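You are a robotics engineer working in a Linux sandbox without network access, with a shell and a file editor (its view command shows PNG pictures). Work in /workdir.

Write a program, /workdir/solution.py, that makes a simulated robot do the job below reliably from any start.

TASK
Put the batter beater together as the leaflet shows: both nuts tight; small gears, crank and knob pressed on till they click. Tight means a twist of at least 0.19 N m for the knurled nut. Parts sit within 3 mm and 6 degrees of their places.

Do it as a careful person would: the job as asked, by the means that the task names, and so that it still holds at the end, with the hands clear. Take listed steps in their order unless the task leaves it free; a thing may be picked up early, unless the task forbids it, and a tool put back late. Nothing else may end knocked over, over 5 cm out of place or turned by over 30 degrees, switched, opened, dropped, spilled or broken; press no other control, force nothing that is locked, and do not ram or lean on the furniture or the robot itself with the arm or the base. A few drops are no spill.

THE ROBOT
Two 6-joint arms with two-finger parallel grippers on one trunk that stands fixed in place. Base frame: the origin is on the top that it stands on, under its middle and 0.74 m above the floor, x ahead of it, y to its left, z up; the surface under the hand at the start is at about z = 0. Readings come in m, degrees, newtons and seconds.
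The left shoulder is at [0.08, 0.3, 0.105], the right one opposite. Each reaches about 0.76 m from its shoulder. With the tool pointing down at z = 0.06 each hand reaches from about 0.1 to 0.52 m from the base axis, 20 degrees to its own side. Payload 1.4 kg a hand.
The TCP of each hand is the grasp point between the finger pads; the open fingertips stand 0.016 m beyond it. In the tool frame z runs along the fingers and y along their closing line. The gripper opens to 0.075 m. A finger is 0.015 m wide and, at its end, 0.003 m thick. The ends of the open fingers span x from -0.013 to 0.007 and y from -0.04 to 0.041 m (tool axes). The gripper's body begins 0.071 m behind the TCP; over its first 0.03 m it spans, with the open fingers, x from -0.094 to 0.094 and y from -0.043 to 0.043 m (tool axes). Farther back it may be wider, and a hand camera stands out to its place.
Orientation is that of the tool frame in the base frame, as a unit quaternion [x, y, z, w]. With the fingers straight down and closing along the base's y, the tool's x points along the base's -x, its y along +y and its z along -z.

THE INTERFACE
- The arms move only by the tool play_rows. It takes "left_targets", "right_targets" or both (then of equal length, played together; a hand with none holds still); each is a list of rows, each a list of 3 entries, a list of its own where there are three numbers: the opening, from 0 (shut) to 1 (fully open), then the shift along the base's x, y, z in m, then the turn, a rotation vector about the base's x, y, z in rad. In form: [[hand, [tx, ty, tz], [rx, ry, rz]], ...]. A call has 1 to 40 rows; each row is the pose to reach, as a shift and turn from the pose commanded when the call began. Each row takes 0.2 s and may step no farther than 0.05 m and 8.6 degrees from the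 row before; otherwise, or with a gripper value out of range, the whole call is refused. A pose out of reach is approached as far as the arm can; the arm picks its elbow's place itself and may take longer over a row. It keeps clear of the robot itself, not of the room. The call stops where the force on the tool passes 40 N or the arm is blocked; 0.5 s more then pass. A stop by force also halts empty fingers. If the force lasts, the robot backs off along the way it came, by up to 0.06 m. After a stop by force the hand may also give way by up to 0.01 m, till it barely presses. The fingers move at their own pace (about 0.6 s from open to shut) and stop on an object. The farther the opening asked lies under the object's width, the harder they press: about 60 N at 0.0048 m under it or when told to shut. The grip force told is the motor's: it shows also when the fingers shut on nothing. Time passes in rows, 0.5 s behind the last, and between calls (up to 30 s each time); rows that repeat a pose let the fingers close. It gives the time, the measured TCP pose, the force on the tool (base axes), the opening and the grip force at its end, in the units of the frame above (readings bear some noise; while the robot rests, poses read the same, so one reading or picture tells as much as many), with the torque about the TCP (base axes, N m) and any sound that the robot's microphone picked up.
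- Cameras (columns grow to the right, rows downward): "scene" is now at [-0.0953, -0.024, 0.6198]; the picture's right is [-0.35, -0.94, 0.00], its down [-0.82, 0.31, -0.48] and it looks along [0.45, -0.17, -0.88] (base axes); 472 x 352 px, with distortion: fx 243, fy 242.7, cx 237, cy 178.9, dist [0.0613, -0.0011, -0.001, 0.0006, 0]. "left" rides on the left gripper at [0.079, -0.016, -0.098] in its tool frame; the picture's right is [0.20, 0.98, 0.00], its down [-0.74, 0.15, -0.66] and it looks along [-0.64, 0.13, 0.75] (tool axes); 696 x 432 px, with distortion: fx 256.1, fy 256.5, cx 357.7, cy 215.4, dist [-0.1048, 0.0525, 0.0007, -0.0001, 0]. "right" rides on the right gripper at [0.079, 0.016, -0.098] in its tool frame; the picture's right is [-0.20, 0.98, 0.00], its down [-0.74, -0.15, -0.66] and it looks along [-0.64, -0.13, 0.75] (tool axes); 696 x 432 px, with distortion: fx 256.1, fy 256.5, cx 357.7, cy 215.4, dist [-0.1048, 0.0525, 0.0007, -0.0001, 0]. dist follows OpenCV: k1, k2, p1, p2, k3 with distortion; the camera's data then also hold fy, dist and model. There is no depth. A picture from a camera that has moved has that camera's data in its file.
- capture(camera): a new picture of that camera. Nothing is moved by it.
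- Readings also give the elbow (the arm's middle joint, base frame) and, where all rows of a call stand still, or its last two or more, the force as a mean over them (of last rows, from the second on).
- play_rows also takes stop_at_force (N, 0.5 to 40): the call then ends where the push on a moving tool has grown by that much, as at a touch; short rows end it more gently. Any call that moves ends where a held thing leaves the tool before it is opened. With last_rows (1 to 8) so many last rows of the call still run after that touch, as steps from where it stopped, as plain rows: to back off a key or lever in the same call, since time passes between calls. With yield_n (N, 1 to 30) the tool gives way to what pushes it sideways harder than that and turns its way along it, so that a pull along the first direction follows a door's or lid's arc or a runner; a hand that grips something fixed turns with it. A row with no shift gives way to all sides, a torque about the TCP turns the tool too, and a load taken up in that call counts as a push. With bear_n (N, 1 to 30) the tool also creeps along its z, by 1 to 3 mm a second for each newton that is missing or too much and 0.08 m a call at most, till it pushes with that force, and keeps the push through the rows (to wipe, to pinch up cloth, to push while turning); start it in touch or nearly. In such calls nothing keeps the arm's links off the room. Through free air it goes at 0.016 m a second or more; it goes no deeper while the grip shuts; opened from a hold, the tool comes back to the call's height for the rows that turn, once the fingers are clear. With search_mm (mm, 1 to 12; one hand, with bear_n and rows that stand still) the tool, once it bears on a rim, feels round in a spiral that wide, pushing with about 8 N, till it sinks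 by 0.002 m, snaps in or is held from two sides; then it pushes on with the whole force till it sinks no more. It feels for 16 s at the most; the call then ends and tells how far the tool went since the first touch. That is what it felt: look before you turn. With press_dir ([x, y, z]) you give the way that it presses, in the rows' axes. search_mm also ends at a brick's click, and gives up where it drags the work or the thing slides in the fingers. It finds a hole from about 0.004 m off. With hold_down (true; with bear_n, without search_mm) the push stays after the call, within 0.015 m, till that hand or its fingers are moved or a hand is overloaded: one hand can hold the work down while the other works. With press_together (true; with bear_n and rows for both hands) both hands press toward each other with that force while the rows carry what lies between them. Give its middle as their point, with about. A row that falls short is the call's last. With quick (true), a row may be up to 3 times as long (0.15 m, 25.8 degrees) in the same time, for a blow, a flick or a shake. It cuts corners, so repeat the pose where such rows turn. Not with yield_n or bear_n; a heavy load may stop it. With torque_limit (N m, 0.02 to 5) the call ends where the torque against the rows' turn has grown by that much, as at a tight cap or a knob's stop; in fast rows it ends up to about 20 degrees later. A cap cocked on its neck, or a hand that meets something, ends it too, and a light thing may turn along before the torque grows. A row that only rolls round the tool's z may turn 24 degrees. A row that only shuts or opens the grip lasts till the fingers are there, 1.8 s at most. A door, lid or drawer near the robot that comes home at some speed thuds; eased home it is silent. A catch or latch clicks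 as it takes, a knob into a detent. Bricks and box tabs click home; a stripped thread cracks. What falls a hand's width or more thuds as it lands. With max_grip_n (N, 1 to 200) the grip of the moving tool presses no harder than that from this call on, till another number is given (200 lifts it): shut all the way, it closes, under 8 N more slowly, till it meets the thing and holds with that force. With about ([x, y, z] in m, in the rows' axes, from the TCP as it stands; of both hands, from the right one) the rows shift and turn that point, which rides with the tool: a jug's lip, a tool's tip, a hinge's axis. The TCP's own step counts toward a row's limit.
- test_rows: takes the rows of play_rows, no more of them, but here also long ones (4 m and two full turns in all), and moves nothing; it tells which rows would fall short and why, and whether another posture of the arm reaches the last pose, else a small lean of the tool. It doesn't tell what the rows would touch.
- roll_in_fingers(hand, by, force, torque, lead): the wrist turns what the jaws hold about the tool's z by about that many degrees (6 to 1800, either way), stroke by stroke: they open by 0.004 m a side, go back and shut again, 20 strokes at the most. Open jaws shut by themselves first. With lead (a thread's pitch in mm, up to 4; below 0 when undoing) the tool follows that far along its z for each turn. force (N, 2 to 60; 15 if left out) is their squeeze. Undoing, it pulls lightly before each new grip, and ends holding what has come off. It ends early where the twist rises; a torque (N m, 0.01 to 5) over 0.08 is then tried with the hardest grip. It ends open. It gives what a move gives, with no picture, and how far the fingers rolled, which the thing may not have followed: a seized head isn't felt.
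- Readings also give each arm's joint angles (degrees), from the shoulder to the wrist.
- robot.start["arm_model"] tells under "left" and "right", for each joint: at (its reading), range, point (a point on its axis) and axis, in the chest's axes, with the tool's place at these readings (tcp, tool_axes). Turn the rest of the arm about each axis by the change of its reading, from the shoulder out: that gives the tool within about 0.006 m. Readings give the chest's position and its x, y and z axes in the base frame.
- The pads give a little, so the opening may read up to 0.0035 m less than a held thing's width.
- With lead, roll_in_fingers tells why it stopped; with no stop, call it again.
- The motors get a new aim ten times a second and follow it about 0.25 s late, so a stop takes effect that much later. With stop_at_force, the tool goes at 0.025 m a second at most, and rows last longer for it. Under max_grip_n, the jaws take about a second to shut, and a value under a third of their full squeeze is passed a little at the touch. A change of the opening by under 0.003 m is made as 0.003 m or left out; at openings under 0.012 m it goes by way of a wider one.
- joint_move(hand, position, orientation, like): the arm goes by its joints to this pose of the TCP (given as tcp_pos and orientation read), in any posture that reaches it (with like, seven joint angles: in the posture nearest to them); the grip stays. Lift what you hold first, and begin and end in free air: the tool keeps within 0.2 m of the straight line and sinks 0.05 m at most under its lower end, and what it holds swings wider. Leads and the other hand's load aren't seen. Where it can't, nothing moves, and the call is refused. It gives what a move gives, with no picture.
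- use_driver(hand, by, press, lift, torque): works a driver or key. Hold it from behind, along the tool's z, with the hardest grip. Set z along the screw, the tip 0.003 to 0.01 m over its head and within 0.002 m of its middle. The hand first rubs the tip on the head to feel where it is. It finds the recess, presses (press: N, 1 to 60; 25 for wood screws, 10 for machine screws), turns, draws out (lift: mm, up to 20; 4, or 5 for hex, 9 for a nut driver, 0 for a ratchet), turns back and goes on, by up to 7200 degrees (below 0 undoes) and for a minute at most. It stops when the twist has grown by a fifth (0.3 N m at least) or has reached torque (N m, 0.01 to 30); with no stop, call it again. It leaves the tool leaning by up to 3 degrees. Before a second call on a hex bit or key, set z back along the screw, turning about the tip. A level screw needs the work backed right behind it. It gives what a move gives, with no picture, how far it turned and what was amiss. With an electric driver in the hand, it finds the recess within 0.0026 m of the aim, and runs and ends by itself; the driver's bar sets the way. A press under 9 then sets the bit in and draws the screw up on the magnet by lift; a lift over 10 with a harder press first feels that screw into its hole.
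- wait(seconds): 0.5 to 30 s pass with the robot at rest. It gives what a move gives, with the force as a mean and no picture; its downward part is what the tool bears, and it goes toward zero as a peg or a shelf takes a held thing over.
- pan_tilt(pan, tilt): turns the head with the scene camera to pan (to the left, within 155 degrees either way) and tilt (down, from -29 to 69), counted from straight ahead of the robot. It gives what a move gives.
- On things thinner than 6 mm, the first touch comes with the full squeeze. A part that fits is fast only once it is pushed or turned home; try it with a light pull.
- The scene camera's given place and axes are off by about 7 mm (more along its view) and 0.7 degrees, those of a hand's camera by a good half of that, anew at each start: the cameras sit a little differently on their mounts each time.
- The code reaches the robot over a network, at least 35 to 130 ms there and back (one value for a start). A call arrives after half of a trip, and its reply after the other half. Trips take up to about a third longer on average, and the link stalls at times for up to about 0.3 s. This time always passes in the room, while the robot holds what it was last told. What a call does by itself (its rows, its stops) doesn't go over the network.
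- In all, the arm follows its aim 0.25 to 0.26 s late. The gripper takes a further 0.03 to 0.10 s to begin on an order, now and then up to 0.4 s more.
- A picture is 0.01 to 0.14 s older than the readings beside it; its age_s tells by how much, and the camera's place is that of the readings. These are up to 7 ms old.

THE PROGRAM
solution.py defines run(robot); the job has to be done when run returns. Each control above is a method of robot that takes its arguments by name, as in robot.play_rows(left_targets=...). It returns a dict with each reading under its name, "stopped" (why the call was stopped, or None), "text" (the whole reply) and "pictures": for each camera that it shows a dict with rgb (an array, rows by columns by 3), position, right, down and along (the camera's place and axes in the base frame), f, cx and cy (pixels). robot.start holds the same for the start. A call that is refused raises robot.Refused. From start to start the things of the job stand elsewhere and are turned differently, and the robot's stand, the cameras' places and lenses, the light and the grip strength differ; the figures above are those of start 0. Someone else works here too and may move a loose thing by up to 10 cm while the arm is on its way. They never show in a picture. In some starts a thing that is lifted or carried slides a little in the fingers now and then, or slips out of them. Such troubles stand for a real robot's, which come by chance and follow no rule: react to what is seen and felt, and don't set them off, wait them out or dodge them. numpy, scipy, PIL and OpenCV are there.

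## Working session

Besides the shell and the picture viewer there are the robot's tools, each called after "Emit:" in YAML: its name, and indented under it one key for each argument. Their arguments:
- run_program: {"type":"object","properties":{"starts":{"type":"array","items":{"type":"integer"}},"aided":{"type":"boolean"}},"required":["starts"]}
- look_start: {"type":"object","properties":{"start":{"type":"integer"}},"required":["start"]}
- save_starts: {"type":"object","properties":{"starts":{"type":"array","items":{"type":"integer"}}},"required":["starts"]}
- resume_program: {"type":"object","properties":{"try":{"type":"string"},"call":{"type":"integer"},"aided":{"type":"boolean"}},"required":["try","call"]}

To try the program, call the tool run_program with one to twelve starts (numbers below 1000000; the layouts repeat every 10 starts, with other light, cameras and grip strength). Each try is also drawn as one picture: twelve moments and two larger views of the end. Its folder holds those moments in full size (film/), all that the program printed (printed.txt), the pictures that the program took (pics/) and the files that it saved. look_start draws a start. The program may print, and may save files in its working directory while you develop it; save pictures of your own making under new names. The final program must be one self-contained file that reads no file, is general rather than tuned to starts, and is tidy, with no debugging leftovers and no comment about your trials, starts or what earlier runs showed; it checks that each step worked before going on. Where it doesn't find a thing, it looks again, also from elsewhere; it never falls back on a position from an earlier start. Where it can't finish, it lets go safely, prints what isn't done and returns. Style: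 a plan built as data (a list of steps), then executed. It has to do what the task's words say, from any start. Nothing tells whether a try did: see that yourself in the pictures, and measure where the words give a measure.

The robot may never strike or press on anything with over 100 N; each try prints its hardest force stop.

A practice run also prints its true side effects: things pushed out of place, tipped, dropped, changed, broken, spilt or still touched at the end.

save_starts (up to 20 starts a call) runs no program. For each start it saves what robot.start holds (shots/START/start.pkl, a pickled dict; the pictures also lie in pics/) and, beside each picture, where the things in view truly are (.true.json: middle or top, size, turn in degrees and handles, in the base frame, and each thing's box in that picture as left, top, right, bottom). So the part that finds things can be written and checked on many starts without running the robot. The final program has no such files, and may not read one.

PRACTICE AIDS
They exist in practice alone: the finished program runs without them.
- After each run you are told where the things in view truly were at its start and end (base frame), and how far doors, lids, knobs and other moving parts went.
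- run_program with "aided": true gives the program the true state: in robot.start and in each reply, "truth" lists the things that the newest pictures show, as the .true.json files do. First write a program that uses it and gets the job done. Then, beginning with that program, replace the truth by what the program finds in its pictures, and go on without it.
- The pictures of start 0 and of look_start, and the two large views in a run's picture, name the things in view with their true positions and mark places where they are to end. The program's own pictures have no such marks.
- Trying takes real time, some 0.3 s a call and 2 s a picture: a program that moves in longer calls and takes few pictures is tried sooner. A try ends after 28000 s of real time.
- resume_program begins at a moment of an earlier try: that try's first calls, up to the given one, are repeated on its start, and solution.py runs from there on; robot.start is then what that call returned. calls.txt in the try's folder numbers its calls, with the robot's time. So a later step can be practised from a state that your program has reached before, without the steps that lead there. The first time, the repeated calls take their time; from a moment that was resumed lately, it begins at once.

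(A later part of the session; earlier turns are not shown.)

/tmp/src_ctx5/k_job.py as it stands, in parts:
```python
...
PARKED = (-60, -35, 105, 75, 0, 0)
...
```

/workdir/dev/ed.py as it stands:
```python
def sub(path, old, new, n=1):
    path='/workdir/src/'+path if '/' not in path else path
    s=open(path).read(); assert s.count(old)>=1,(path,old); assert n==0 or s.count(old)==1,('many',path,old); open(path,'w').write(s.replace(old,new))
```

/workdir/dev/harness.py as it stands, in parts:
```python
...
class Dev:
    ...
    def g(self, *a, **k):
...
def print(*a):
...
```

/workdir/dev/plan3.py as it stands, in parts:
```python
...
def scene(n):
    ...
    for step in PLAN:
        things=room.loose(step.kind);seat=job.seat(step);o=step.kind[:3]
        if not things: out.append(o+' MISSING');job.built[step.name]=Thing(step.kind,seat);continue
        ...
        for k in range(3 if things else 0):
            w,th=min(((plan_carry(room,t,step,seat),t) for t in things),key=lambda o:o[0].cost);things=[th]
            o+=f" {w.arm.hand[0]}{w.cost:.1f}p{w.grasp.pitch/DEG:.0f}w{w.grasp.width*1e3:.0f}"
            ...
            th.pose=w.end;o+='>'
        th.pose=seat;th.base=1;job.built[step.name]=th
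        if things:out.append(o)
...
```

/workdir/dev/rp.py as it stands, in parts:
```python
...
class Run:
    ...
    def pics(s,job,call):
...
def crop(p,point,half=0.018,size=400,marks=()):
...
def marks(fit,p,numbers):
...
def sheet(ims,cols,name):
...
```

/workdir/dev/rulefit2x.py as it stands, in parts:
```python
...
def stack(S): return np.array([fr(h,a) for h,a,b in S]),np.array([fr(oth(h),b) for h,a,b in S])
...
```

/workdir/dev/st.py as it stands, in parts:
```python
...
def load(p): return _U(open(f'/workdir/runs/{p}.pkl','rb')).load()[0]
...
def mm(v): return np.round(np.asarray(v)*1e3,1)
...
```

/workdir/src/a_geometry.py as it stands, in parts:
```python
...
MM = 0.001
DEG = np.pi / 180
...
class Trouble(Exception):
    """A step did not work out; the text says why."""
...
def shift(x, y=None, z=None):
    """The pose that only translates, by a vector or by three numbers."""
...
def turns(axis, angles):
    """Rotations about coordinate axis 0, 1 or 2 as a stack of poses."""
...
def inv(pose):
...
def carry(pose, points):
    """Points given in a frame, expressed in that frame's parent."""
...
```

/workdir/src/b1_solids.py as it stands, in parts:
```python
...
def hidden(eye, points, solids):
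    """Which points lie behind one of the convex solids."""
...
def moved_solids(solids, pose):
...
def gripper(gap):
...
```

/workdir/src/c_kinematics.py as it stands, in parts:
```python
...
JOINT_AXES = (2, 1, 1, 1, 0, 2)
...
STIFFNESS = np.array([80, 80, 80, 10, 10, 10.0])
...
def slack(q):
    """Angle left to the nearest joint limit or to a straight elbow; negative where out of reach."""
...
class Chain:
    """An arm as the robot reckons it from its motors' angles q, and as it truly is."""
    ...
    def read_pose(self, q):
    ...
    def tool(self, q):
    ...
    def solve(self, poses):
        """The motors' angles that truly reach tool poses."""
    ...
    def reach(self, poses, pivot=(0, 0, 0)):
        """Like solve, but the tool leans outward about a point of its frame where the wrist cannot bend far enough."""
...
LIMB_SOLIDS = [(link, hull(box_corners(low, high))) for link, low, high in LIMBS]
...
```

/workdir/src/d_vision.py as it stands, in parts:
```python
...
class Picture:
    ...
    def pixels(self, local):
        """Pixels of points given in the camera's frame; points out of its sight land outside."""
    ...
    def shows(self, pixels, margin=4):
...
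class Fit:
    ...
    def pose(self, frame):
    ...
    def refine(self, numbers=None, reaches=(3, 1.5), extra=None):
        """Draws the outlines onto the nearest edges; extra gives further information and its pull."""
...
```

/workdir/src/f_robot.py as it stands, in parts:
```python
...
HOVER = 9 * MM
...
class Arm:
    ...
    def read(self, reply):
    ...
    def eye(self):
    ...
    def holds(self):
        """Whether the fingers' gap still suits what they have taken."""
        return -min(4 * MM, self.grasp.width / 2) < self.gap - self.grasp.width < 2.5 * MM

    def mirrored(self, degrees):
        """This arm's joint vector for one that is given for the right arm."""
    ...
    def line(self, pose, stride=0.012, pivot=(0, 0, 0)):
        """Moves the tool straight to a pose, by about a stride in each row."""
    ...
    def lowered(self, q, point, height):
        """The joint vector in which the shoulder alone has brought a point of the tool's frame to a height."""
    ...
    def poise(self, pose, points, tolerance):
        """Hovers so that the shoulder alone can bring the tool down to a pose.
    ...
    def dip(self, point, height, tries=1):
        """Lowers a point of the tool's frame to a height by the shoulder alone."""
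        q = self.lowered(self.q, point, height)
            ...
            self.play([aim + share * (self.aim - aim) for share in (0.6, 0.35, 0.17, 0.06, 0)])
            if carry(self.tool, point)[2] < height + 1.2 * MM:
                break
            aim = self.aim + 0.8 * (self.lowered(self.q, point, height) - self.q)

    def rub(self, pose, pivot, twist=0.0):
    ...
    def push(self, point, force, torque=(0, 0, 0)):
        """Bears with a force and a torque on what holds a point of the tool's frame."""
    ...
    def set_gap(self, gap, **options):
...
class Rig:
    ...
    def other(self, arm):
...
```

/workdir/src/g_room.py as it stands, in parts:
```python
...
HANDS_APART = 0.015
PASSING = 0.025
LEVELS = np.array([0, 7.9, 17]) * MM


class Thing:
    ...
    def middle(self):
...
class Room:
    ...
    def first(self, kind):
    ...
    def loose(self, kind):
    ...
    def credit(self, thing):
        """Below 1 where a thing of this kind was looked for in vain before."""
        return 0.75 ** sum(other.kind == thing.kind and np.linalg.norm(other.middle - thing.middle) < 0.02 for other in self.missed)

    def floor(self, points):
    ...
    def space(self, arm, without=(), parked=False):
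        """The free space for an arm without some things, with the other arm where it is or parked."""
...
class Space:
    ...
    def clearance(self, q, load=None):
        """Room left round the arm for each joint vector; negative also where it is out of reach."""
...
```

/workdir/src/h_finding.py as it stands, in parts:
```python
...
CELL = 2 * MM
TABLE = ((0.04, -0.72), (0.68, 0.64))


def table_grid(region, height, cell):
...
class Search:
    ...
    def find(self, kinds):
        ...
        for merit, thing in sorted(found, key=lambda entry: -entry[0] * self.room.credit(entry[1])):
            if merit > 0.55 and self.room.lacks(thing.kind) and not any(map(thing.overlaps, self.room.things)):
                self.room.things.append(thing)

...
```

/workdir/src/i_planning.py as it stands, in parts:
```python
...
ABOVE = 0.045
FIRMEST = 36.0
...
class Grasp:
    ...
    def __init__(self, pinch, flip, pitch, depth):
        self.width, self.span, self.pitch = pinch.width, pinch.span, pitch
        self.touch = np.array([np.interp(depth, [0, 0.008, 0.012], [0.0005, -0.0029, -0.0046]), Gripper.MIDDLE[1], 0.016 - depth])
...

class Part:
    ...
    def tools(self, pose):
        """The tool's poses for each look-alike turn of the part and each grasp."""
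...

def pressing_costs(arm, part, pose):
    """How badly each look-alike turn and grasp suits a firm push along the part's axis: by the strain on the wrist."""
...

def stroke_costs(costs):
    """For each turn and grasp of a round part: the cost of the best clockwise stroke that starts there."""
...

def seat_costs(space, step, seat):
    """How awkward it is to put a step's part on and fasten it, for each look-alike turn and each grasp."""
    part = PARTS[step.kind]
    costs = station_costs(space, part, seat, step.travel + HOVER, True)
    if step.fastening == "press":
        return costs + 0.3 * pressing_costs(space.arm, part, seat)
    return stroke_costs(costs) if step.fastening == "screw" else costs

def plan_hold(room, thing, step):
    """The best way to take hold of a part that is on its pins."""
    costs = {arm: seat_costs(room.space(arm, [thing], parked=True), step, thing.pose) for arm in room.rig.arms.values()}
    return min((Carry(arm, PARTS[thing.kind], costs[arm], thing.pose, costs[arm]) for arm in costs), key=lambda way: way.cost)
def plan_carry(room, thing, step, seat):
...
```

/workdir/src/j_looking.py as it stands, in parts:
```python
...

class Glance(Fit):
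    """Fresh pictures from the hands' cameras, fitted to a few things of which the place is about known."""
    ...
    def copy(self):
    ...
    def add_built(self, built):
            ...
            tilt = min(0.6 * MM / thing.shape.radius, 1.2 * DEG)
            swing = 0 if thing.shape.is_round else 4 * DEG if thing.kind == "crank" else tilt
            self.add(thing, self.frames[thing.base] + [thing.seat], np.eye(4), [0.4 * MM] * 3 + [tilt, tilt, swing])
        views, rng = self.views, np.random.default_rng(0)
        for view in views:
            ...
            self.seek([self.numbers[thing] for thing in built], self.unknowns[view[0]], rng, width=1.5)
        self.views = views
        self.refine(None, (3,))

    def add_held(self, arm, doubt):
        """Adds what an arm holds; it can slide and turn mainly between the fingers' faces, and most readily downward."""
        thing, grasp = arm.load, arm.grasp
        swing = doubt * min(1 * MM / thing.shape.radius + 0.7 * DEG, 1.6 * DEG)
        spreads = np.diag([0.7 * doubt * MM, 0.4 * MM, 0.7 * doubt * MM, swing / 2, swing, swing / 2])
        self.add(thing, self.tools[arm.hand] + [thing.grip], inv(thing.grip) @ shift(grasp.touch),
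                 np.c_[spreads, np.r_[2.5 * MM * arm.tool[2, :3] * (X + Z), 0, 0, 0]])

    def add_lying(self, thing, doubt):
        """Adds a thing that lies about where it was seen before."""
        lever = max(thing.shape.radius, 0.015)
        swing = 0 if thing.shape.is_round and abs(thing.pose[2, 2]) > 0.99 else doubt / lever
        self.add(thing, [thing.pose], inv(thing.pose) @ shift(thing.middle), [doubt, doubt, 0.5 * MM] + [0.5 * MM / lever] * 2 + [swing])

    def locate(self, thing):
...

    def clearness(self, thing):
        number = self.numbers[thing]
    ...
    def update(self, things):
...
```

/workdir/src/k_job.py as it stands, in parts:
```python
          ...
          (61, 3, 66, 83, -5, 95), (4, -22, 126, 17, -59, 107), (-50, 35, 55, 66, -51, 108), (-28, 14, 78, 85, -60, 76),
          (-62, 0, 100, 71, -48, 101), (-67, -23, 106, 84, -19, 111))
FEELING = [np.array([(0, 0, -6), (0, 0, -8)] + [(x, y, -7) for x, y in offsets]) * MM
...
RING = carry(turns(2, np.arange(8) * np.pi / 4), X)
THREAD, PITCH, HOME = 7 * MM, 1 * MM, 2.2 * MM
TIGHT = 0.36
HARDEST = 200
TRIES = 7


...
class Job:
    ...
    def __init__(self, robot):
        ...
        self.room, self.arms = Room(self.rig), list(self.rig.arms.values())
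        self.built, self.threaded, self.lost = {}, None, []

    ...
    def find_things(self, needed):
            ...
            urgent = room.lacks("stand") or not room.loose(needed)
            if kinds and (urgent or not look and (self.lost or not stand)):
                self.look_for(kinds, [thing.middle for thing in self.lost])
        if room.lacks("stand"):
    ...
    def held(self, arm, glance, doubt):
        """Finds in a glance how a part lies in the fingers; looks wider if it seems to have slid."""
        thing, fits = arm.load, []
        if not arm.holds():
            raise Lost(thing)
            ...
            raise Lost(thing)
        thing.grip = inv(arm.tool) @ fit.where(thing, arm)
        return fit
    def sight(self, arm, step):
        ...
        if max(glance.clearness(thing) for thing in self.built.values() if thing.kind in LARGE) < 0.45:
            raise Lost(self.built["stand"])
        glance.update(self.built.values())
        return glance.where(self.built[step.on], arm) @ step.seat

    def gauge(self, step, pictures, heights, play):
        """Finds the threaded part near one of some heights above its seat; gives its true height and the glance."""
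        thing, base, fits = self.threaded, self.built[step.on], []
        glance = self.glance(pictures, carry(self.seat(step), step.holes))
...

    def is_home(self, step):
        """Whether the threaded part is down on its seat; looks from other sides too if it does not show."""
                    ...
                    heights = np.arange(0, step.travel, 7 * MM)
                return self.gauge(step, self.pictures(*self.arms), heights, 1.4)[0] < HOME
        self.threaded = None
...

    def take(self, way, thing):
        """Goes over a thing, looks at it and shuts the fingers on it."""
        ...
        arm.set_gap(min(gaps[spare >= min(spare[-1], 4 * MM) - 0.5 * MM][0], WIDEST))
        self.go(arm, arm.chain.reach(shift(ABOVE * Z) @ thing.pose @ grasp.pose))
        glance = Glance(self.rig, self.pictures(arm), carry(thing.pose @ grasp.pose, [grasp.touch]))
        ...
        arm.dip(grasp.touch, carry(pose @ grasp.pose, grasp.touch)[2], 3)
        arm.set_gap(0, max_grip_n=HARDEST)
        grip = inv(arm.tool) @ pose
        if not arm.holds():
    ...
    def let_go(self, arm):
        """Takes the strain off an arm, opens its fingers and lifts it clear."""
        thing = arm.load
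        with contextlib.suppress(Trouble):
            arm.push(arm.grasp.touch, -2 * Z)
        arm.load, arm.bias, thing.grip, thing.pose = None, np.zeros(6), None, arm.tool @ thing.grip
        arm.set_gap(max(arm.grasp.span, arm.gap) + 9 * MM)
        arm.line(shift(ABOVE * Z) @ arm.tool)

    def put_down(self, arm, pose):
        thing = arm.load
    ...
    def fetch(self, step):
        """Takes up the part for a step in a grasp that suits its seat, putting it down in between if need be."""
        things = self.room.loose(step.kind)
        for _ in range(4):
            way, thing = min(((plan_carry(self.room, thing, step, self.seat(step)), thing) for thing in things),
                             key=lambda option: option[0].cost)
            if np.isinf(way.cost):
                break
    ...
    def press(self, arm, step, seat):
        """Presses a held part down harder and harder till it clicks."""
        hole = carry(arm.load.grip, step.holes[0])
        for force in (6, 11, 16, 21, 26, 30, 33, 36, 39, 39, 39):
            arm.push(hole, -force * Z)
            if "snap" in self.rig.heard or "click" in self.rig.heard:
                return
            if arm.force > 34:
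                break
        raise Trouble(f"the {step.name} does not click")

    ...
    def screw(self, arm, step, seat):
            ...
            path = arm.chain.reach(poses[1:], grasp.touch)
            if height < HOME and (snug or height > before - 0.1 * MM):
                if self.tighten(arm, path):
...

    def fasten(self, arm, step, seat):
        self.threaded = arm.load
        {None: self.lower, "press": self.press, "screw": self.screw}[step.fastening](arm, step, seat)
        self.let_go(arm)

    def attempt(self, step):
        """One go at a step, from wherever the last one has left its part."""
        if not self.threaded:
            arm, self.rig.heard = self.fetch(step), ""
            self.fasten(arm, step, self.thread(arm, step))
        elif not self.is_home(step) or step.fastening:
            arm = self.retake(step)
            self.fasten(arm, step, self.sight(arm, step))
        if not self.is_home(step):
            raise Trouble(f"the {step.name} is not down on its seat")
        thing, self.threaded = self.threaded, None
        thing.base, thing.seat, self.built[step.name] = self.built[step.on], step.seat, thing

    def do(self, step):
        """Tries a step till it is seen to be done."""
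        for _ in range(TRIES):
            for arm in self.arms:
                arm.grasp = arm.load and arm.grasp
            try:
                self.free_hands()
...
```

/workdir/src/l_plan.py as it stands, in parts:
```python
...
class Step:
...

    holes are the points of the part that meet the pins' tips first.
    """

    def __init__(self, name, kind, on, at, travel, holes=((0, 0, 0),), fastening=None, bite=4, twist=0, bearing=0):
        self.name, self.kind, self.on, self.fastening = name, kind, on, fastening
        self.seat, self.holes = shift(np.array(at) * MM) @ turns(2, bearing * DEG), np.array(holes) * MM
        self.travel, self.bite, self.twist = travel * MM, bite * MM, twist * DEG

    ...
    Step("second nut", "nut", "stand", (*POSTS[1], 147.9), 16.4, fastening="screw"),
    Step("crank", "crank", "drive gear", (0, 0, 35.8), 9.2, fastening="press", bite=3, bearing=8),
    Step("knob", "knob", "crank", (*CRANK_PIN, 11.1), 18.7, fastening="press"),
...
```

```bash
cd /workdir; cat > dev/takestat.py <<'EOF'
from rp import *
import collections
T=collections.defaultdict(list);L=collections.defaultdict(list)
for d in sorted(glob.glob(f'/workdir/runs/{sys.argv[1]}_start*')):
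    log=open(d+'/log.txt').read().splitlines();cur=None
    for l in log:
        m=re.match(r'\[(\d+).*TAKE (.*?) (left|right) (p\S+ w\S+)',l)
        if m:cur=dict(kind=m[2],g=[],id=d[-2:]+':'+m[1]);continue
        if not cur:continue
        m=re.search(r'glance .*? ([\d.]+) moved \[(.*?)\]',l)
        if m:cur['g'].append((float(m[1]),np.linalg.norm(np.array(m[2].split(),float))))
        m=re.search(r'dip \dx left (\S+)',l)
        if m:cur['left']=float(m[1])
        if 'took' in l or 'PRINT' in l:
            if cur['g']:g=max(cur['g']);T[cur['kind']].append((g[0],f"{g[0]:.2f}"+(f"m{g[1]:.0f}" if g[1]>3.5 else '')+(f"L{cur['left']:.0f}" if cur.get('left',0)>2.5 else '')+('' if 'took' in l else '!'+cur['id'])))
            cur=None
for k in T:print(k,*[t for _,t in sorted(T[k])])
EOF
dev/py dev/takestat.py 024
```

```text
pot 0.12!11:58 1.04 1.12 1.12 1.16 1.18 1.22 1.23 1.27 1.36 1.43
beater 0.63!15:605 0.71!15:263 0.72m4!15:543 0.73!15:199 0.80!15:130 0.82L9!15:468 0.83m4 0.86m4L12!15:330 1.01m4L8!16:148 1.02m5 1.04 1.06 1.11 1.15 1.21 1.23 1.26 1.27 1.30 1.40 1.41 1.46 1.49 1.51 1.59 1.61 1.64 1.65
bridge 0.86 0.88 0.91 0.92 0.95 0.96 1.26 1.28
small gear 0.06m5!19:199 0.25m4!18:310 0.28!18:298 0.29m4!14:270 0.64 0.86 0.87 0.92 0.94 0.95!19:370 0.97 0.97 1.02!14:452 1.03 1.05 1.05 1.08 1.09L14!19:447 1.11 1.11 1.15 1.16 1.16 1.16 1.16 1.17 1.19 1.20
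drive gear 1.27 1.37 1.38 1.39 1.65
sleeve 1.22 1.25 1.33 1.34m6 1.39 1.42 1.48 1.51 1.53 1.55
cover 1.05 1.10m4 1.11 1.14 1.17
nut 0.71 0.85 0.86 0.88 0.93 0.94 0.96 1.00m7 1.01m6 1.05 1.15 1.17 1.19!12:586 1.21!12:601 1.22
crank 0.81L9!16:900 0.91 1.12L6!17:754 1.13 1.18 1.20 1.23 1.24m4 1.25 1.46 1.49
knob 1.02 1.02 1.18 1.55
```

```bash
cd /workdir; cat > /tmp/e1.py <<'EOF'
from ed import sub
# holds
sub('f_robot.py',"return -min(4 * MM, self.grasp.width / 2) < self.gap - self.grasp.width < 2.5 * MM",
 "return max(0.5 * self.grasp.width, 0.75 * self.grasp.width - 1.5 * MM) < self.gap < self.grasp.width + 2.5 * MM")
# dip
sub('f_robot.py','''        """Lowers a point of the tool's frame to a height by the shoulder alone."""''','''        """Lowers a point of the tool's frame to a height by the shoulder alone; tells how far above that it stays."""''')
sub('f_robot.py','''            if carry(self.tool, point)[2] < height + 1.2 * MM:
                break
            aim = self.aim + 0.8 * (self.lowered(self.q, point, height) - self.q)
''','''            left = carry(self.tool, point)[2] - height
            if left < 1.2 * MM:
                break
            aim = self.aim + 0.8 * min(3 * MM / left, 1) * (self.lowered(self.q, point, height) - self.q)
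        return left
''')
# crank directions
sub('l_plan.py','''    holes are the points of the part that meet the pins' tips first.
''','''    holes are the points of the part that meet the pins' tips first; bearings are the ways in which it may point.
''')
sub('l_plan.py',"twist=0, bearing=0):","twist=0, bearings=(0,)):")
sub('l_plan.py',"        self.seat, self.holes = shift(np.array(at) * MM) @ turns(2, bearing * DEG), np.array(holes) * MM\n",
"        self.seats = shift(np.array(at) * MM) @ turns(2, np.array(bearings) * DEG)\n        self.seat, self.holes = self.seats[0], np.array(holes) * MM\n")
sub('l_plan.py',"bearing=8)","bearings=(8, 188))")
sub('k_job.py','''        things = self.room.loose(step.kind)
        for _ in range(4):
            way, thing = min(((plan_carry(self.room, thing, step, self.seat(step)), thing) for thing in things),
                             key=lambda option: option[0].cost)
''','''        things, base = self.room.loose(step.kind), self.built[step.on]
        for _ in range(4):
            options = [(plan_carry(self.room, thing, step, base.pose @ seat), thing, seat) for thing in things for seat in step.seats]
            way, thing, step.seat = min(options, key=lambda option: option[0].cost)
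''')
# pressing
s=open('/workdir/src/i_planning.py').read()
a=s.index('def pressing_costs');b=s.index('def stroke_costs')
s=s[:a]+'''def pressing_costs(chain, tools, touches, pose):
    """How badly tool poses suit a firm push along a part's axis, by the wrist's strain and the fingers' lever; 1 is the most to try."""
    q = chain.solve(tools)
    frames = chain.frames(q)
    levers = [np.cross(frames[..., joint, :3, axis], pose[:3, 3] - frames[..., joint, :3, 3])[..., 2] for joint, axis in enumerate(JOINT_AXES)]
    strain = -FIRMEST * np.stack(levers, axis=-1) / STIFFNESS
    aside = np.linalg.norm(touches[..., :2], axis=-1) > 12 * MM
    return np.nan_to_num(np.linalg.norm(strain[..., 3:], axis=-1) / (38 * DEG)) + 2 * (slack(q + strain) < 0) + 4 * aside


'''+s[b:]
open('/workdir/src/i_planning.py','w').write(s)
sub('i_planning.py','''def seat_costs(space, step, seat):
    """How awkward it is to put a step's part on and fasten it, for each look-alike turn and each grasp."""
''','''def seat_costs(space, step, seat, final=False):
    """How awkward it is to put a step's part on and fasten it, for each look-alike turn and each grasp.

    Unless the grasp is the final one, the part can be taken anew for pressing.
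    """
''')
sub('i_planning.py',"        return costs + 0.3 * pressing_costs(space.arm, part, seat)\n",
"""        pressing = pressing_costs(space.arm.chain, part.tools(seat), np.array([grasp.place for grasp in part.grasps]), seat)
        return costs + (2 * pressing if final else 0.7 * np.where(pressing > 1, 1.4, pressing))
""")
sub('i_planning.py',"step, thing.pose) for arm in room.rig.arms.values()}","step, thing.pose, True) for arm in room.rig.arms.values()}")
sub('i_planning.py',"self.width, self.span, self.pitch = pinch.width, pinch.span, pitch","self.width, self.span, self.place, self.pitch = pinch.width, pinch.span, pinch.frame[:3, 3], pitch")
sub('k_job.py','''        hole = carry(arm.load.grip, step.holes[0])
        for force in (6, 11, 16, 21, 26, 30, 33, 36, 39, 39, 39):
            arm.push(hole, -force * Z)
            if "snap" in self.rig.heard or "click" in self.rig.heard:
                return
            if arm.force > 34:
                break
''','''        hole = carry(arm.load.grip, step.holes[0])
        for force in (6, 11, 16, 20, 24, 27, 30, 33, 36, 39, 39):
            arm.push(hole, -force * Z)
            if "snap" in self.rig.heard or "click" in self.rig.heard:
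                return
            if arm.force > 33 or self.height(arm, step, seat) < -8 * MM or self.astray(arm, step, seat) > 9 * MM:
                break
''')
sub('k_job.py','''    def fasten(self, arm, step, seat):
        self.threaded = arm.load
        {None: self.lower, "press": self.press, "screw": self.screw}[step.fastening](arm, step, seat)
        self.let_go(arm)

    def attempt(self, step):
        """One go at a step, from wherever the last one has left its part."""
        if not self.threaded:
            arm, self.rig.heard = self.fetch(step), ""
            self.fasten(arm, step, self.thread(arm, step))
        elif not self.is_home(step) or step.fastening:
            arm = self.retake(step)
            self.fasten(arm, step, self.sight(arm, step))
        if not self.is_home(step):
''','''    def fasten(self, arm, step, seat):
        {None: self.lower, "press": self.press, "screw": self.screw}[step.fastening](arm, step, seat)
        self.let_go(arm)

    def put_on(self, step):
        """Fetches a step's part and puts it on its pins; fastens it too if the grasp suits that, and tells whether it did."""
        arm, self.rig.heard = self.fetch(step), ""
        seat = self.thread(arm, step)
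        self.threaded = arm.load
        if step.fastening == "press":
            arm.line(shift(1 * MM * Z) @ seat @ inv(arm.load.grip), 5 * MM, carry(arm.load.grip, step.holes[0]))
            if pressing_costs(arm.chain, arm.tool, arm.grasp.place, seat) > 1:
                self.let_go(arm)
                return False
        self.fasten(arm, step, seat)
        return True

    def attempt(self, step):
        """One go at a step, from wherever the last one has left its part."""
        if (self.threaded or not self.put_on(step)) and (not self.is_home(step) or step.fastening):
            arm = self.retake(step)
            self.fasten(arm, step, self.sight(arm, step))
        if not self.is_home(step):
''')
# looking
sub('j_looking.py','''            swing = 0 if thing.shape.is_round else 4 * DEG if thing.kind == "crank" else tilt
            self.add(thing, self.frames[thing.base] + [thing.seat], np.eye(4), [0.4 * MM] * 3 + [tilt, tilt, swing])
''','''            self.add_seated(thing, thing.base, thing.seat, [0.4 * MM] * 3 + [tilt] * 3)
''')
sub('j_looking.py','''        self.views = views
        self.refine(None, (3,))
''','''        self.views = views
        self.refine(None, (3,))
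        self.swing(built[-1])

    def add_seated(self, thing, base, seat, spread):
        """Adds a thing that sits on the pins of another."""
        swing = 0 if thing.shape.is_round else SWING if thing.kind == "crank" else spread[5]
        self.add(thing, self.frames[base] + [seat], np.eye(4), [*spread[:5], swing])

    def swing(self, thing):
        """Turns a thing that is a seated crank to where it shows best, for it is free to swing."""
        if thing.kind == "crank":
            index, clearness = self.unknowns[thing][-1], {}
            for self.x[index] in self.x[index] + np.arange(-45, 46) * DEG / SWING:
                clearness[self.x[index]] = self.clearness(thing) - 0.1 * abs(self.x[index]) ** 0.5
            self.x[index] = max(clearness, key=clearness.get)
''')
sub('j_looking.py','''class Glance(Fit):''','''SWING = 15 * DEG


class Glance(Fit):''')
sub('j_looking.py','''    def clearness(self, thing):''','''    def best(self, thing, trials):
        """Locates a thing in several ways, each a handicap and a function that adds it; gives the best clearness and fit."""
        results = []
        for handicap, add in trials:
            fit = self.copy()
            add(fit)
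            results.append((fit.locate(thing) - handicap, fit))
            if results[-1][0] > 1.15:
                break
        return max(results, key=lambda result: result[0])

    def clearness(self, thing):''')
s=open('/workdir/src/k_job.py').read()
a=s.index('        thing, fits = arm.load, []\n');b=s.index('        thing.grip = inv(arm.tool) @ fit.where(thing, arm)')
s=s[:a]+'''        thing = arm.load
        if not arm.holds():
            raise Lost(thing)
        clearness, fit = glance.best(thing, [(handicap, functools.partial(Glance.add_held, arm=arm, doubt=doubt))
                                             for doubt, handicap in ((doubt, 0), (5, 0.15), (10, 0.27))])
        if clearness < 0.2:
            raise Lost(thing)
'''+s[b:]
a=s.index('        thing, base, fits = self.threaded');b=s.index('    def is_home')
s=s[:a]+'''        thing, base = self.threaded, self.built[step.on]

        def add(fit, height):
            fit.add_seated(thing, base, step.seat @ shift(height * Z), np.array([MM, MM, 2.5 * MM, DEG, DEG, DEG]) * play)
            fit.swing(thing)

        glance = self.glance(pictures, carry(self.seat(step), step.holes))
        clearness, fit = glance.best(thing, [(0, functools.partial(add, height=height)) for height in heights])
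        offset = (inv(fit.where(base) @ step.seat) @ fit.where(thing))[:3, 3]
        if clearness < 0.5 or np.linalg.norm(offset[:2]) > 4 * MM or offset[2] < -4 * MM:
            raise Lost(thing)
        fit.update([thing, *self.built.values()])
        return offset[2], fit

'''+s[b:]
a=s.index('        self.go(arm, arm.chain.reach(shift(ABOVE * Z) @ thing.pose @ grasp.pose))');b=s.index('        arm.set_gap(0, max_grip_n=HARDEST)\n        grip')
s=s[:a]+'''        pose = self.go_over(arm, thing)
        arm.line(shift(1.5 * HOVER * Z) @ pose @ grasp.pose)
        arm.poise(pose @ grasp.pose, grasp.touch[None], 1.2 * MM)
        if arm.dip(grasp.touch, carry(pose @ grasp.pose, grasp.touch)[2], 3) > 3.5 * MM:
            arm.line(shift(ABOVE * Z) @ arm.tool)
            raise Trouble(f"the fingers met something on their way to the {thing.kind}")
'''+s[b:]
a=s.index('    def take(self')
s=s[:a]+'''    def go_over(self, arm, thing):
        """Brings a hand over a thing and looks at it, again if it lay aside; gives its pose as the arm has to take it."""
        for _ in range(3):
            self.go(arm, arm.chain.reach(shift(ABOVE * Z) @ thing.pose @ arm.grasp.pose))
            expected = carry(thing.pose, arm.grasp.place)
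            glance = Glance(self.rig, self.pictures(arm), [expected])
            if thing is self.threaded:
                glance.add_built(list(self.built.values()))
            clearness, glance = glance.best(thing, [(handicap, functools.partial(Glance.add_lying, thing=thing, doubt=doubt * MM))
                                                    for doubt, handicap in ((2, 0), (5, 0.05), (11, 0.15))])
            if clearness < 0.57:
                raise Lost(thing)
            thing.pose = glance.where(thing)
            if np.linalg.norm(carry(thing.pose, arm.grasp.place) - expected) < 7 * MM:
                break
        return glance.where(thing, arm)

'''+s[a:]
open('/workdir/src/k_job.py','w').write(s)
sub('k_job.py','''            raise Lost(self.built["stand"])
        glance.update''','''            raise Lost(self.built["stand"])
        if step.on == "crank" and glance.clearness(self.built["crank"]) < 0.5:
            raise Trouble("the crank does not show")
        glance.update''')
sub('k_job.py',"1.4)[0] < HOME","1.4)[0] < (FAST if step.fastening else HOME)")
sub('k_job.py',"if height < HOME and (snug","if height < FAST and (snug")
sub('k_job.py',"THREAD, PITCH, HOME = 7 * MM, 1 * MM, 2.2 * MM\n","THREAD, PITCH = 7 * MM, 1 * MM\nHOME, FAST = 2.2 * MM, 3.2 * MM\n")
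sub('k_job.py',"TRIES = 7\n","TRIES, SEARCHES = 7, 9\n")
sub('k_job.py',"self.built, self.threaded, self.lost = {}, None, []","self.built, self.threaded, self.lost, self.searches = {}, None, [], 0")
sub('k_job.py','''            if kinds and (urgent or not look and (self.lost or not stand)):
''','''            if kinds and self.searches < SEARCHES and (urgent or not look and (self.lost or not stand)):
                self.searches += 1
''')
sub('h_finding.py',"TABLE = ((0.04, -0.72), (0.68, 0.64))","TABLE = ((0.04, -0.72), (0.68, 0.64))\nFARTHEST = 0.645")
sub('h_finding.py',"        return 0.75","        return 0.75") if 0 else None
sub('g_room.py','''        """Below 1 where a thing of this kind was looked for in vain before."""
        return 0.75 ** sum(other.kind == thing.kind and np.linalg.norm(other.middle - thing.middle) < 0.02 for other in self.missed)
''','''        """Below 1 where a thing of this kind was looked for in vain before, or where no hand could take it."""
        vain = sum(other.kind == thing.kind and np.linalg.norm(other.middle - thing.middle) < 0.02 for other in self.missed)
        return 0.75 ** (vain + (thing.middle[0] > FARTHEST))
''')
sub('h_finding.py',"\nFARTHEST = 0.645","")
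sub('g_room.py',"PASSING = 0.025\n","PASSING = 0.025\nFARTHEST = 0.645\n")
sub('h_finding.py',"            if merit > 0.55 and self.room.lacks","            if merit * self.room.credit(thing) ** 0.5 > 0.55 and self.room.lacks")
EOF
dev/py /tmp/e1.py; sed -i "s/job.seat(step);o=/job.seat(step);o=/; s/w,th=min(((plan_carry(room,t,step,seat),t) for t in things),key=lambda o:o\[0\].cost);things=\[th\]/w,th,step.seat=min(((plan_carry(room,t,step,job.built[step.on].pose@s),t,s) for t in things for s in step.seats),key=lambda o:o[0].cost);things=[th];seat=job.seat(step)/" dev/plan3.py
python3 - <<'EOF'
s=open('/workdir/dev/plan3.py').read()
s=s.replace("        th.pose=seat;th.base=1","""        if things and step.fastening=='press':
            pc=pressing_costs(w.arm.chain,seat@w.grasp.pose,w.grasp.place,seat);o+=f' s{pc:.1f}'
            if pc>1:
                th.pose=seat;w=plan_hold(room,th,step);o+=f" RE {w.arm.hand[0]}{w.cost:.1f}p{w.grasp.pitch/DEG:.0f}w{w.grasp.width*1e3:.0f} s{pressing_costs(w.arm.chain,seat@w.grasp.pose,w.grasp.place,seat):.1f}"
        th.pose=seat;th.base=1""")
open('/workdir/dev/plan3.py','w').write(s)
EOF
A=':sm,cr,kn';(dev/py dev/plan3.py 0$A 1$A 2$A 3$A 4$A > /tmp/a.txt 2>&1 & dev/py dev/plan3.py 5$A 6$A 7$A 8$A 9$A > /tmp/b.txt 2>&1; wait); cat /tmp/a.txt /tmp/b.txt
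```

```text
0 29s sma r1.1p10w15 s0.0 | sma r1.2p10w15 s0.0 | cra r4.8p0w11> l3.6p60w6 s4.8 RE r2.8p20w21 s0.2 | kno r4.0p100w25> l1.8p50w25 s0.9
1 37s sma r1.2p10w15 s0.0 | sma r1.1p10w15 s0.0 | cra r5.1p0w11> l3.5p-50w6 s5.0 RE r3.2p20w21 s0.2 | kno r3.1p-50w25 s0.9
2 14s sma r1.2p10w15 s0.0 | sma r1.5p20w15 s0.2 | cra r4.9p80w6 s4.7 RE r3.3p20w21 s0.2 | kno r3.0p70w25 s0.8
3 14s sma r1.1p10w15 s0.0 | sma r1.3p10w15 s0.0 | cra r4.5p90w6 s5.1 RE r2.7p20w21 s0.2 | kno r2.0p60w25 s0.9
4 27s sma r1.9p20w15 s0.2 | sma linfp-50w15 s0.9 | cra r5.1p0w11> r3.5p60w6 s5.2 RE l2.9p10w21 s0.0 | kno r2.6p60w25 s0.9
5 21s sma r1.3p10w15 s0.0 | sma r1.3p10w15 s0.0 | cra r5.0p20w11> l3.5p50w6 s4.8 RE r2.9p20w21 s0.2 | kno r2.8p-50w25 s0.9
6 13s sma r1.1p10w15 s0.0 | sma r1.1p10w15 s0.0 | cra l4.5p60w6 s5.0 RE r2.5p10w21 s0.0 | kno r2.9p-40w25 s0.8
7 26s sma l1.2p10w15 s0.0 | sma r1.8p30w15 s0.5 | cra l5.0p0w11> l3.9p80w6 s5.1 RE l3.4p20w21 s0.2 | kno r2.3p50w25 s0.9
8 23s sma l2.0p30w15 s0.5 | sma r2.6p50w15 s0.9 | cra l4.9p20w11> l3.6p80w6 s5.4 RE l5.9p20w21 s0.1 | kno l5.0p-60w18 s1.0
9 20s sma l1.1p10w15 s0.0 | sma l2.8p40w15 s0.6 | cra r4.4p90w6 s4.5 RE l2.9p20w21 s0.2 | kno r3.3p-40w25> l1.0p30w25 s0.5
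```

```bash
cd /workdir; cat > /tmp/t.py <<'EOF'
from rp import *
for n,cs in {10:[834],14:[374,375,599],16:[894,895,989],17:[791,823,824,850],18:[288,289],19:[591,592]}.items():
    r=Run(f'024_start{n}')
    for c in cs:
        e=[e for e in r.R if e[0]==c][-1];ch=Chain(e[1]);A,M=ch.read_pose(e[4][-1]),ch.read_pose(e[2])
        print(n,c,'BLOCK' if any('blocked' in x for x in r.log if x.startswith(f'[{c} ')) else '     ','q',(e[2]/DEG).round(),'lag',((e[4][-1]-e[2])/DEG).round(),mm(A[:3,3]-M[:3,3]).round(),'after',((e[6]-e[2])/DEG).round(1))
EOF
dev/py /tmp/t.py; grep -h -i blocked runs/024_start17/log.txt | head -2
```

```text
10 834       q [-50.  23.  78.  32.  39.  34.] lag [ -1.   5.   6.  10. -11.   5.] [  -8.   47. -108.] after [-0.2  0.5 -0.4  1.  -0.5  1.4]
14 374       q [ 56.  -3. 122.   4. -27. -11.] lag [ 0.  3.  3. 12.  2. -0.] [-24. -45. -72.] after [ 0.3  0.1 -0.   1.   0.5 -0.2]
14 375 BLOCK q [ 56.  -3. 122.   5. -26. -11.] lag [ 0.  5.  4. 17.  3. -0.] [-38. -71. -97.] after [-0.1 -0.2  0.1 -2.8 -0.8  0.5]
14 599       q [ 50.  37.  62.  84. -29. 100.] lag [ 2. 14. -4.  8. 27.  1.] [  26.  -60. -116.] after [-0.1  1.1 -1.4  1.2  0.2 -0.8]
16 894       q [-73.  -4. 110.  38. -48. -36.] lag [-0.  7.  8. 24. 12.  7.] [-61. 106. -96.] after [-0.2  0.2 -0.1  0.1  0.2  2.6]
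16 895       q [-73.  -3. 110.  38. -48. -34.] lag [-0.  8.  8. 26. 13.  8.] [-66. 116. -99.] after [-0.9  1.4  1.1  3.4  2.1  3.6]
16 989       q [ 31.   5.  97.  72. -31. 110.] lag [ 1.  8. 10.  4. 25.  2.] [ -19.  -78. -118.] after [-0.  -0.8  0.9 -0.7  0.8  0.1]
17 791       q [-52. -35. 147.   7. -60. -18.] lag [ 0.  3.  4. 17.  5.  5.] [-36.  38. -72.] after [ 0.1  0.4 -0.2  0.6 -0.6  0.9]
17 823       q [61. 26. 65. 38. -6. -4.] lag [ 0.  4.  3. 10.  1.  0.] [-20. -33. -76.] after [ 0.2  0.1  0.4 -0.1 -0.2  0. ]
17 824 BLOCK q [62. 26. 65. 38. -6. -4.] lag [ 0.  6.  4. 14.  1.  0.] [ -30.  -53. -104.] after [-0.3 -0.  -0.3 -1.2  0.1  0. ]
17 850       q [-25. -15. 104.  65.  -4.  -4.] lag [-0.  6.  7. 16.  2. -0.] [-81.  31. -50.] after [-0.1 -0.1  0.3 -0.1 -0.3 -0.4]
18 288       q [62. 17. 98.  0. -4.  2.] lag [ 0.  4.  3. 13. -0.  0.] [ -27.  -46. -100.] after [ 0.5  0.4  0.6  2.6 -0.4 -0.5]
18 289 BLOCK q [62. 17. 99.  3. -5.  2.] lag [ 0.  6.  5. 19.  0.  0.] [ -43.  -76. -127.] after [ 0.1 -0.1 -0.3 -2.4 -0.1 -0.2]
19 591       q [61. 25. 80. 30.  2.  1.] lag [ 0.  4.  3. 10. -0. -0.] [-26. -43. -72.] after [-0.   0.2 -0.1  0.8  0.2  0.1]
19 592 BLOCK q [60. 25. 79. 31.  3.  1.] lag [ 0.  6.  4. 14. -0.  0.] [-40. -66. -95.] after [-0.1  0.2 -0.6 -0.4  0.   0.1]
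[824 t1808 r4213] TEXT play_rows stops so far: 2, the hardest at 40 N / stopped in row 4 (right hand): the arm was blocked; the commanded pose is now the measured one
[824 t1808 r4213] PRINT knob: the right arm was stopped: stopped in row 4 (right hand): the arm was blocked; the commanded pose is now the measured one <fasten>press>push>play>play
```

```bash
cd /workdir; dev/py - <<'EOF'
from ed import sub
sub('k_job.py',"for force in (6, 11, 16, 20, 24, 27, 30, 33, 36, 39, 39):","for force in range(5, 42, 3):")
EOF
cat > /tmp/t.py <<'EOF'
from plan3 import *
job=scene(4);room=job.room;room.things=[];room.clutter=np.zeros((0,3));room.unseen,room.far_side=.175,.57
for a in job.arms:a.chain=job.rig.chains[a.hand]=Chain(a.hand);a.gap=.075
R=job.rig.arms['right'];sp=room.space(R)
print('clear',mm(sp.clearance(np.array([R.mirrored(d) for d in SURVEY]+[R.mirrored(PARKED)]))))
grid=table_grid(((.08,-.6),(.62,.01)),.01,.04).reshape(-1,3)
def cover(q):
    F=R.chain.frames(q);cam=F[6]@R.chain.mount
    sol=list(moved_solids(gripper(.075).solids,F[6]))+[moved_solids(s,F[l]) for l,s in LIMB_SOLIDS]
    L=carry(inv(cam),grid);ok=R.lens.shows(R.lens.pixels(L),10)&(L[:,2]>0)&~hidden(cam[:3,3],grid,np.array(sol))
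    return ok*(.3/np.linalg.norm(L,axis=1))**2
C=np.array([cover(R.mirrored(d)) for d in SURVEY]).sum(0);free=~((grid[:,0]<.115)&(abs(grid[:,1]+.3)<.11))
print(C.reshape(14,-1)[::-1,::-1].round(1))
rng=np.random.default_rng(0);Q=rng.uniform([-110,-60,40,0,-80,-110],[110,50,160,85,80,110],(30000,6)).round()*DEG;Q=Q[(abs(R.chain.tool(Q)[:,2,3]-.24)<.05)&(R.chain.tool(Q)[:,0,3]>.08)];Q=Q[sp.clearance(Q)>.012]
M=np.array([cover(q) for q in Q])
for k in range(2):
    g=(np.log(np.minimum(C+M,2.5)+.3)*free).sum(1);b=g.argmax();C=C+M[b];print((Q[b]/DEG).round(),mm(R.chain.tool(Q[b])[:3,3]));print(C.reshape(14,-1)[::-1,::-1].round(1))
EOF
dev/py /tmp/t.py
```

```text
clear [35.  27.4 31.4 35.  35.  35.  35.  35.  35.  30.9 35. ]
[[1.5 1.6 2.2 2.3 2.4 2.4 2.1 2.1 1.5 1.6 1.6 1.6 1.5 1.5 1.5 1.5]
 [2.2 1.7 2.4 2.5 2.6 2.6 2.3 2.3 2.1 2.2 2.2 2.  2.  1.7 1.6 1.6]
 [2.3 3.1 2.6 2.7 2.9 2.4 2.4 1.9 2.5 2.3 2.6 2.  2.1 2.1 2.  1.7]
 [3.1 3.3 3.5 2.8 3.1 2.7 2.  2.4 2.4 2.4 2.7 2.2 1.6 2.2 2.2 2.1]
 [3.  3.5 3.7 3.8 3.3 2.9 1.8 2.5 2.5 2.5 2.6 1.8 1.7 2.3 2.3 2.2]
 [2.  3.  3.2 3.7 3.7 2.5 2.7 3.1 3.2 3.2 3.3 2.2 1.8 1.8 1.7 2.3]
 [2.6 2.2 3.  3.2 3.2 2.9 2.3 2.1 3.2 3.3 2.3 2.3 2.2 2.8 3.3 1.6]
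 [2.6 2.3 2.2 2.2 3.  3.5 3.1 2.2 2.7 2.2 2.4 2.3 2.5 2.9 2.7 1.7]
 [2.2 1.9 2.3 2.5 2.9 3.7 3.1 2.6 1.9 2.2 2.4 2.4 2.5 2.4 2.8 1.6]
 [2.4 2.  2.7 3.5 3.7 4.  3.5 3.3 2.2 2.2 2.9 3.6 3.1 2.7 2.  2.3]
 [1.8 1.9 2.6 3.4 4.  4.1 3.8 2.4 2.1 2.2 2.9 3.1 2.8 2.7 1.1 1.3]
 [1.8 1.9 2.  3.3 3.4 3.3 3.3 2.4 1.2 1.6 1.6 2.2 2.1 2.  1.1 1.3]
 [1.8 1.3 1.4 1.9 2.  2.  1.7 0.4 0.4 1.  1.3 1.9 1.9 1.8 1.4 0.7]
 [1.2 1.3 1.3 1.8 1.8 1.9 0.7 0.  0.  0.6 1.3 1.8 1.8 1.3 1.3 0.7]]
[-47. -19. 102.  83. -27.  19.] [ 247.6 -372.3  222.6]
[[1.5 1.6 2.2 2.3 2.4 2.7 2.4 2.5 1.9 1.9 1.9 1.9 1.5 1.5 1.8 1.7]
 [2.2 1.7 2.4 2.5 2.6 2.6 2.6 2.7 2.5 2.5 2.5 2.3 2.3 2.  1.9 1.9]
 [2.3 3.1 2.6 2.7 2.9 2.4 2.8 2.4 2.9 2.7 3.  2.4 2.5 2.4 2.4 2. ]
 [3.1 3.3 3.5 2.8 3.1 2.7 2.5 2.9 2.9 2.9 3.2 2.6 2.  2.6 2.5 2.4]
 [3.  3.5 3.7 3.8 3.3 2.9 2.4 3.  3.1 3.1 3.1 2.3 2.2 2.8 2.7 2.6]
 [2.  3.  3.2 3.7 3.7 2.5 2.7 3.7 3.8 3.9 3.9 2.8 2.4 2.3 2.1 2.7]
 [2.6 2.2 3.  3.2 3.2 2.9 2.3 2.8 4.  4.  3.  2.9 2.8 3.3 3.8 2.1]
 [2.6 2.3 2.2 2.2 3.  3.5 3.1 3.  3.5 3.  3.1 3.1 3.1 3.5 3.3 1.7]
 [2.2 1.9 2.3 2.5 2.9 3.7 3.1 3.5 2.8 3.1 3.2 3.1 3.2 2.4 2.8 1.6]
 [2.4 2.  2.7 3.5 3.7 4.  3.5 3.3 3.1 3.2 3.8 4.4 3.8 3.4 2.6 2.3]
 [1.8 1.9 2.6 3.4 4.  4.1 3.8 2.4 3.1 3.2 3.8 3.9 3.5 3.4 1.7 1.8]
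 [1.8 1.9 2.  3.3 3.4 3.3 3.3 2.4 2.2 2.6 2.5 3.  2.9 2.7 1.7 1.8]
 [1.8 1.3 1.4 1.9 2.  2.  1.7 0.4 0.4 1.9 2.2 2.7 2.6 2.5 1.9 1.2]
 [1.2 1.3 1.3 1.8 1.8 1.9 0.7 0.  0.  0.6 2.1 2.6 2.5 2.  1.9 1.2]]
[ 46.  -6.  83.  82. -11.  79.] [209.1 -39.2 261.5]
[[1.5 1.8 2.5 2.6 2.6 3.  2.7 2.7 2.1 1.9 1.9 1.9 1.5 1.5 1.8 1.7]
 [2.2 2.  2.7 2.8 2.8 2.9 2.9 2.9 2.8 2.8 2.5 2.3 2.3 2.  1.9 1.9]
 [2.7 3.5 2.9 3.  3.3 2.7 3.1 2.7 3.2 3.  3.  2.4 2.5 2.4 2.4 2. ]
 [3.5 3.7 3.9 3.2 3.5 3.1 2.8 3.2 3.2 2.9 3.2 2.6 2.  2.6 2.5 2.4]
 [3.5 3.9 4.1 4.2 3.7 3.2 2.7 3.4 3.1 3.1 3.1 2.3 2.2 2.8 2.7 2.6]
 [2.5 3.5 3.7 4.2 4.1 2.9 3.1 3.7 3.8 3.9 3.9 2.8 2.4 2.3 2.1 2.9]
 [3.1 2.8 3.5 3.7 3.7 3.4 2.3 2.8 4.  4.  3.  2.9 2.8 3.3 3.9 2.2]
 [3.2 2.9 2.7 2.7 3.5 3.5 3.1 3.  3.5 3.  3.1 3.1 3.1 3.5 3.5 1.9]
 [2.8 2.6 2.9 3.1 2.9 3.7 3.1 3.5 2.8 3.1 3.2 3.4 3.5 2.6 3.  1.8]
 [3.1 2.6 3.4 4.1 4.2 4.6 4.  3.8 3.5 3.5 4.1 4.7 4.1 3.6 2.8 2.5]
 [2.5 2.6 3.3 4.1 4.6 4.6 4.3 2.8 3.5 3.5 4.1 4.2 3.8 3.6 1.9 2. ]
 [2.5 2.6 2.7 3.9 4.  3.8 3.8 2.9 2.7 2.9 2.8 3.3 3.1 3.  1.9 2. ]
 [2.5 2.  2.1 2.6 2.6 2.6 2.2 0.8 0.4 1.9 2.2 2.7 2.6 2.5 1.9 1.2]
 [1.9 2.  2.  2.4 2.5 2.4 1.2 0.  0.  0.6 2.1 2.6 2.5 2.  1.9 1.2]]
```

```bash
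cd /workdir; dev/py - <<'EOF'
from ed import sub
sub('k_job.py',"(-62, 0, 100, 71, -48, 101), (-67, -23, 106, 84, -19, 111))","(-62, 0, 100, 71, -48, 101), (-67, -23, 106, 84, -19, 111), (-47, -19, 102, 83, -27, 19))")
EOF
cat > /tmp/t.py <<'EOF'
from rp import *
import cProfile,pstats
r=Run('024_start16');job=r.job(966);P=r.pics(job,966);step=PLAN[-1];step.seat=step.seats[0]
def f():
    g=job.glance(P,carry(job.seat(step),step.holes));c=job.built['crank'];print(g.clearness(c),g.x[g.unknowns[c][-1]]*15,[round(g.clearness(t),2) for t in job.built.values()])
    return g
t0=time.time();g=f();print(time.time()-t0)
sheet([crop(p,g.where(job.built['crank'])[:3,3],.08,450,marks(g,p,[g.numbers[job.built['crank']]])) for p in P],2,'a')
pr=cProfile.Profile();pr.enable();f();pr.disable();pstats.Stats(pr).sort_stats('tottime').print_stats(12)
EOF
dev/py /tmp/t.py | cut -c1-150
```

```text
1.1154113568307593 -41.61719605884892 [np.float64(0.57), np.float64(1.2), 0.0, 0.0, np.float64(0.65), 0.0, 0.0, np.float64(0.19), np.float64(0.55), 0.
2.4387834072113037
1.1154113568307593 -41.61719605884892 [np.float64(0.57), np.float64(1.2), 0.0, 0.0, np.float64(0.65), 0.0, 0.0, np.float64(0.19), np.float64(0.55), 0.
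         2181064 function calls in 3.345 seconds

   Ordered by: internal time
   List reduced from 246 to 12 due to restriction <12>

   ncalls  tottime  percall  cumtime  percall filename:lineno(function)
      268    0.484    0.002    0.647    0.002 src:107(hidden)
    33453    0.228    0.000    0.228    0.000 {method 'reduce' of 'numpy.ufunc' objects}
     2072    0.213    0.000    0.733    0.000 src:157(outline)
     1742    0.098    0.000    0.491    0.000 src:709(evaluate)
      994    0.086    0.000    1.309    0.001 src:172(edges)
      335    0.078    0.000    3.077    0.009 src:738(trace)
      690    0.077    0.000    0.333    0.000 src:196(flanks)
```

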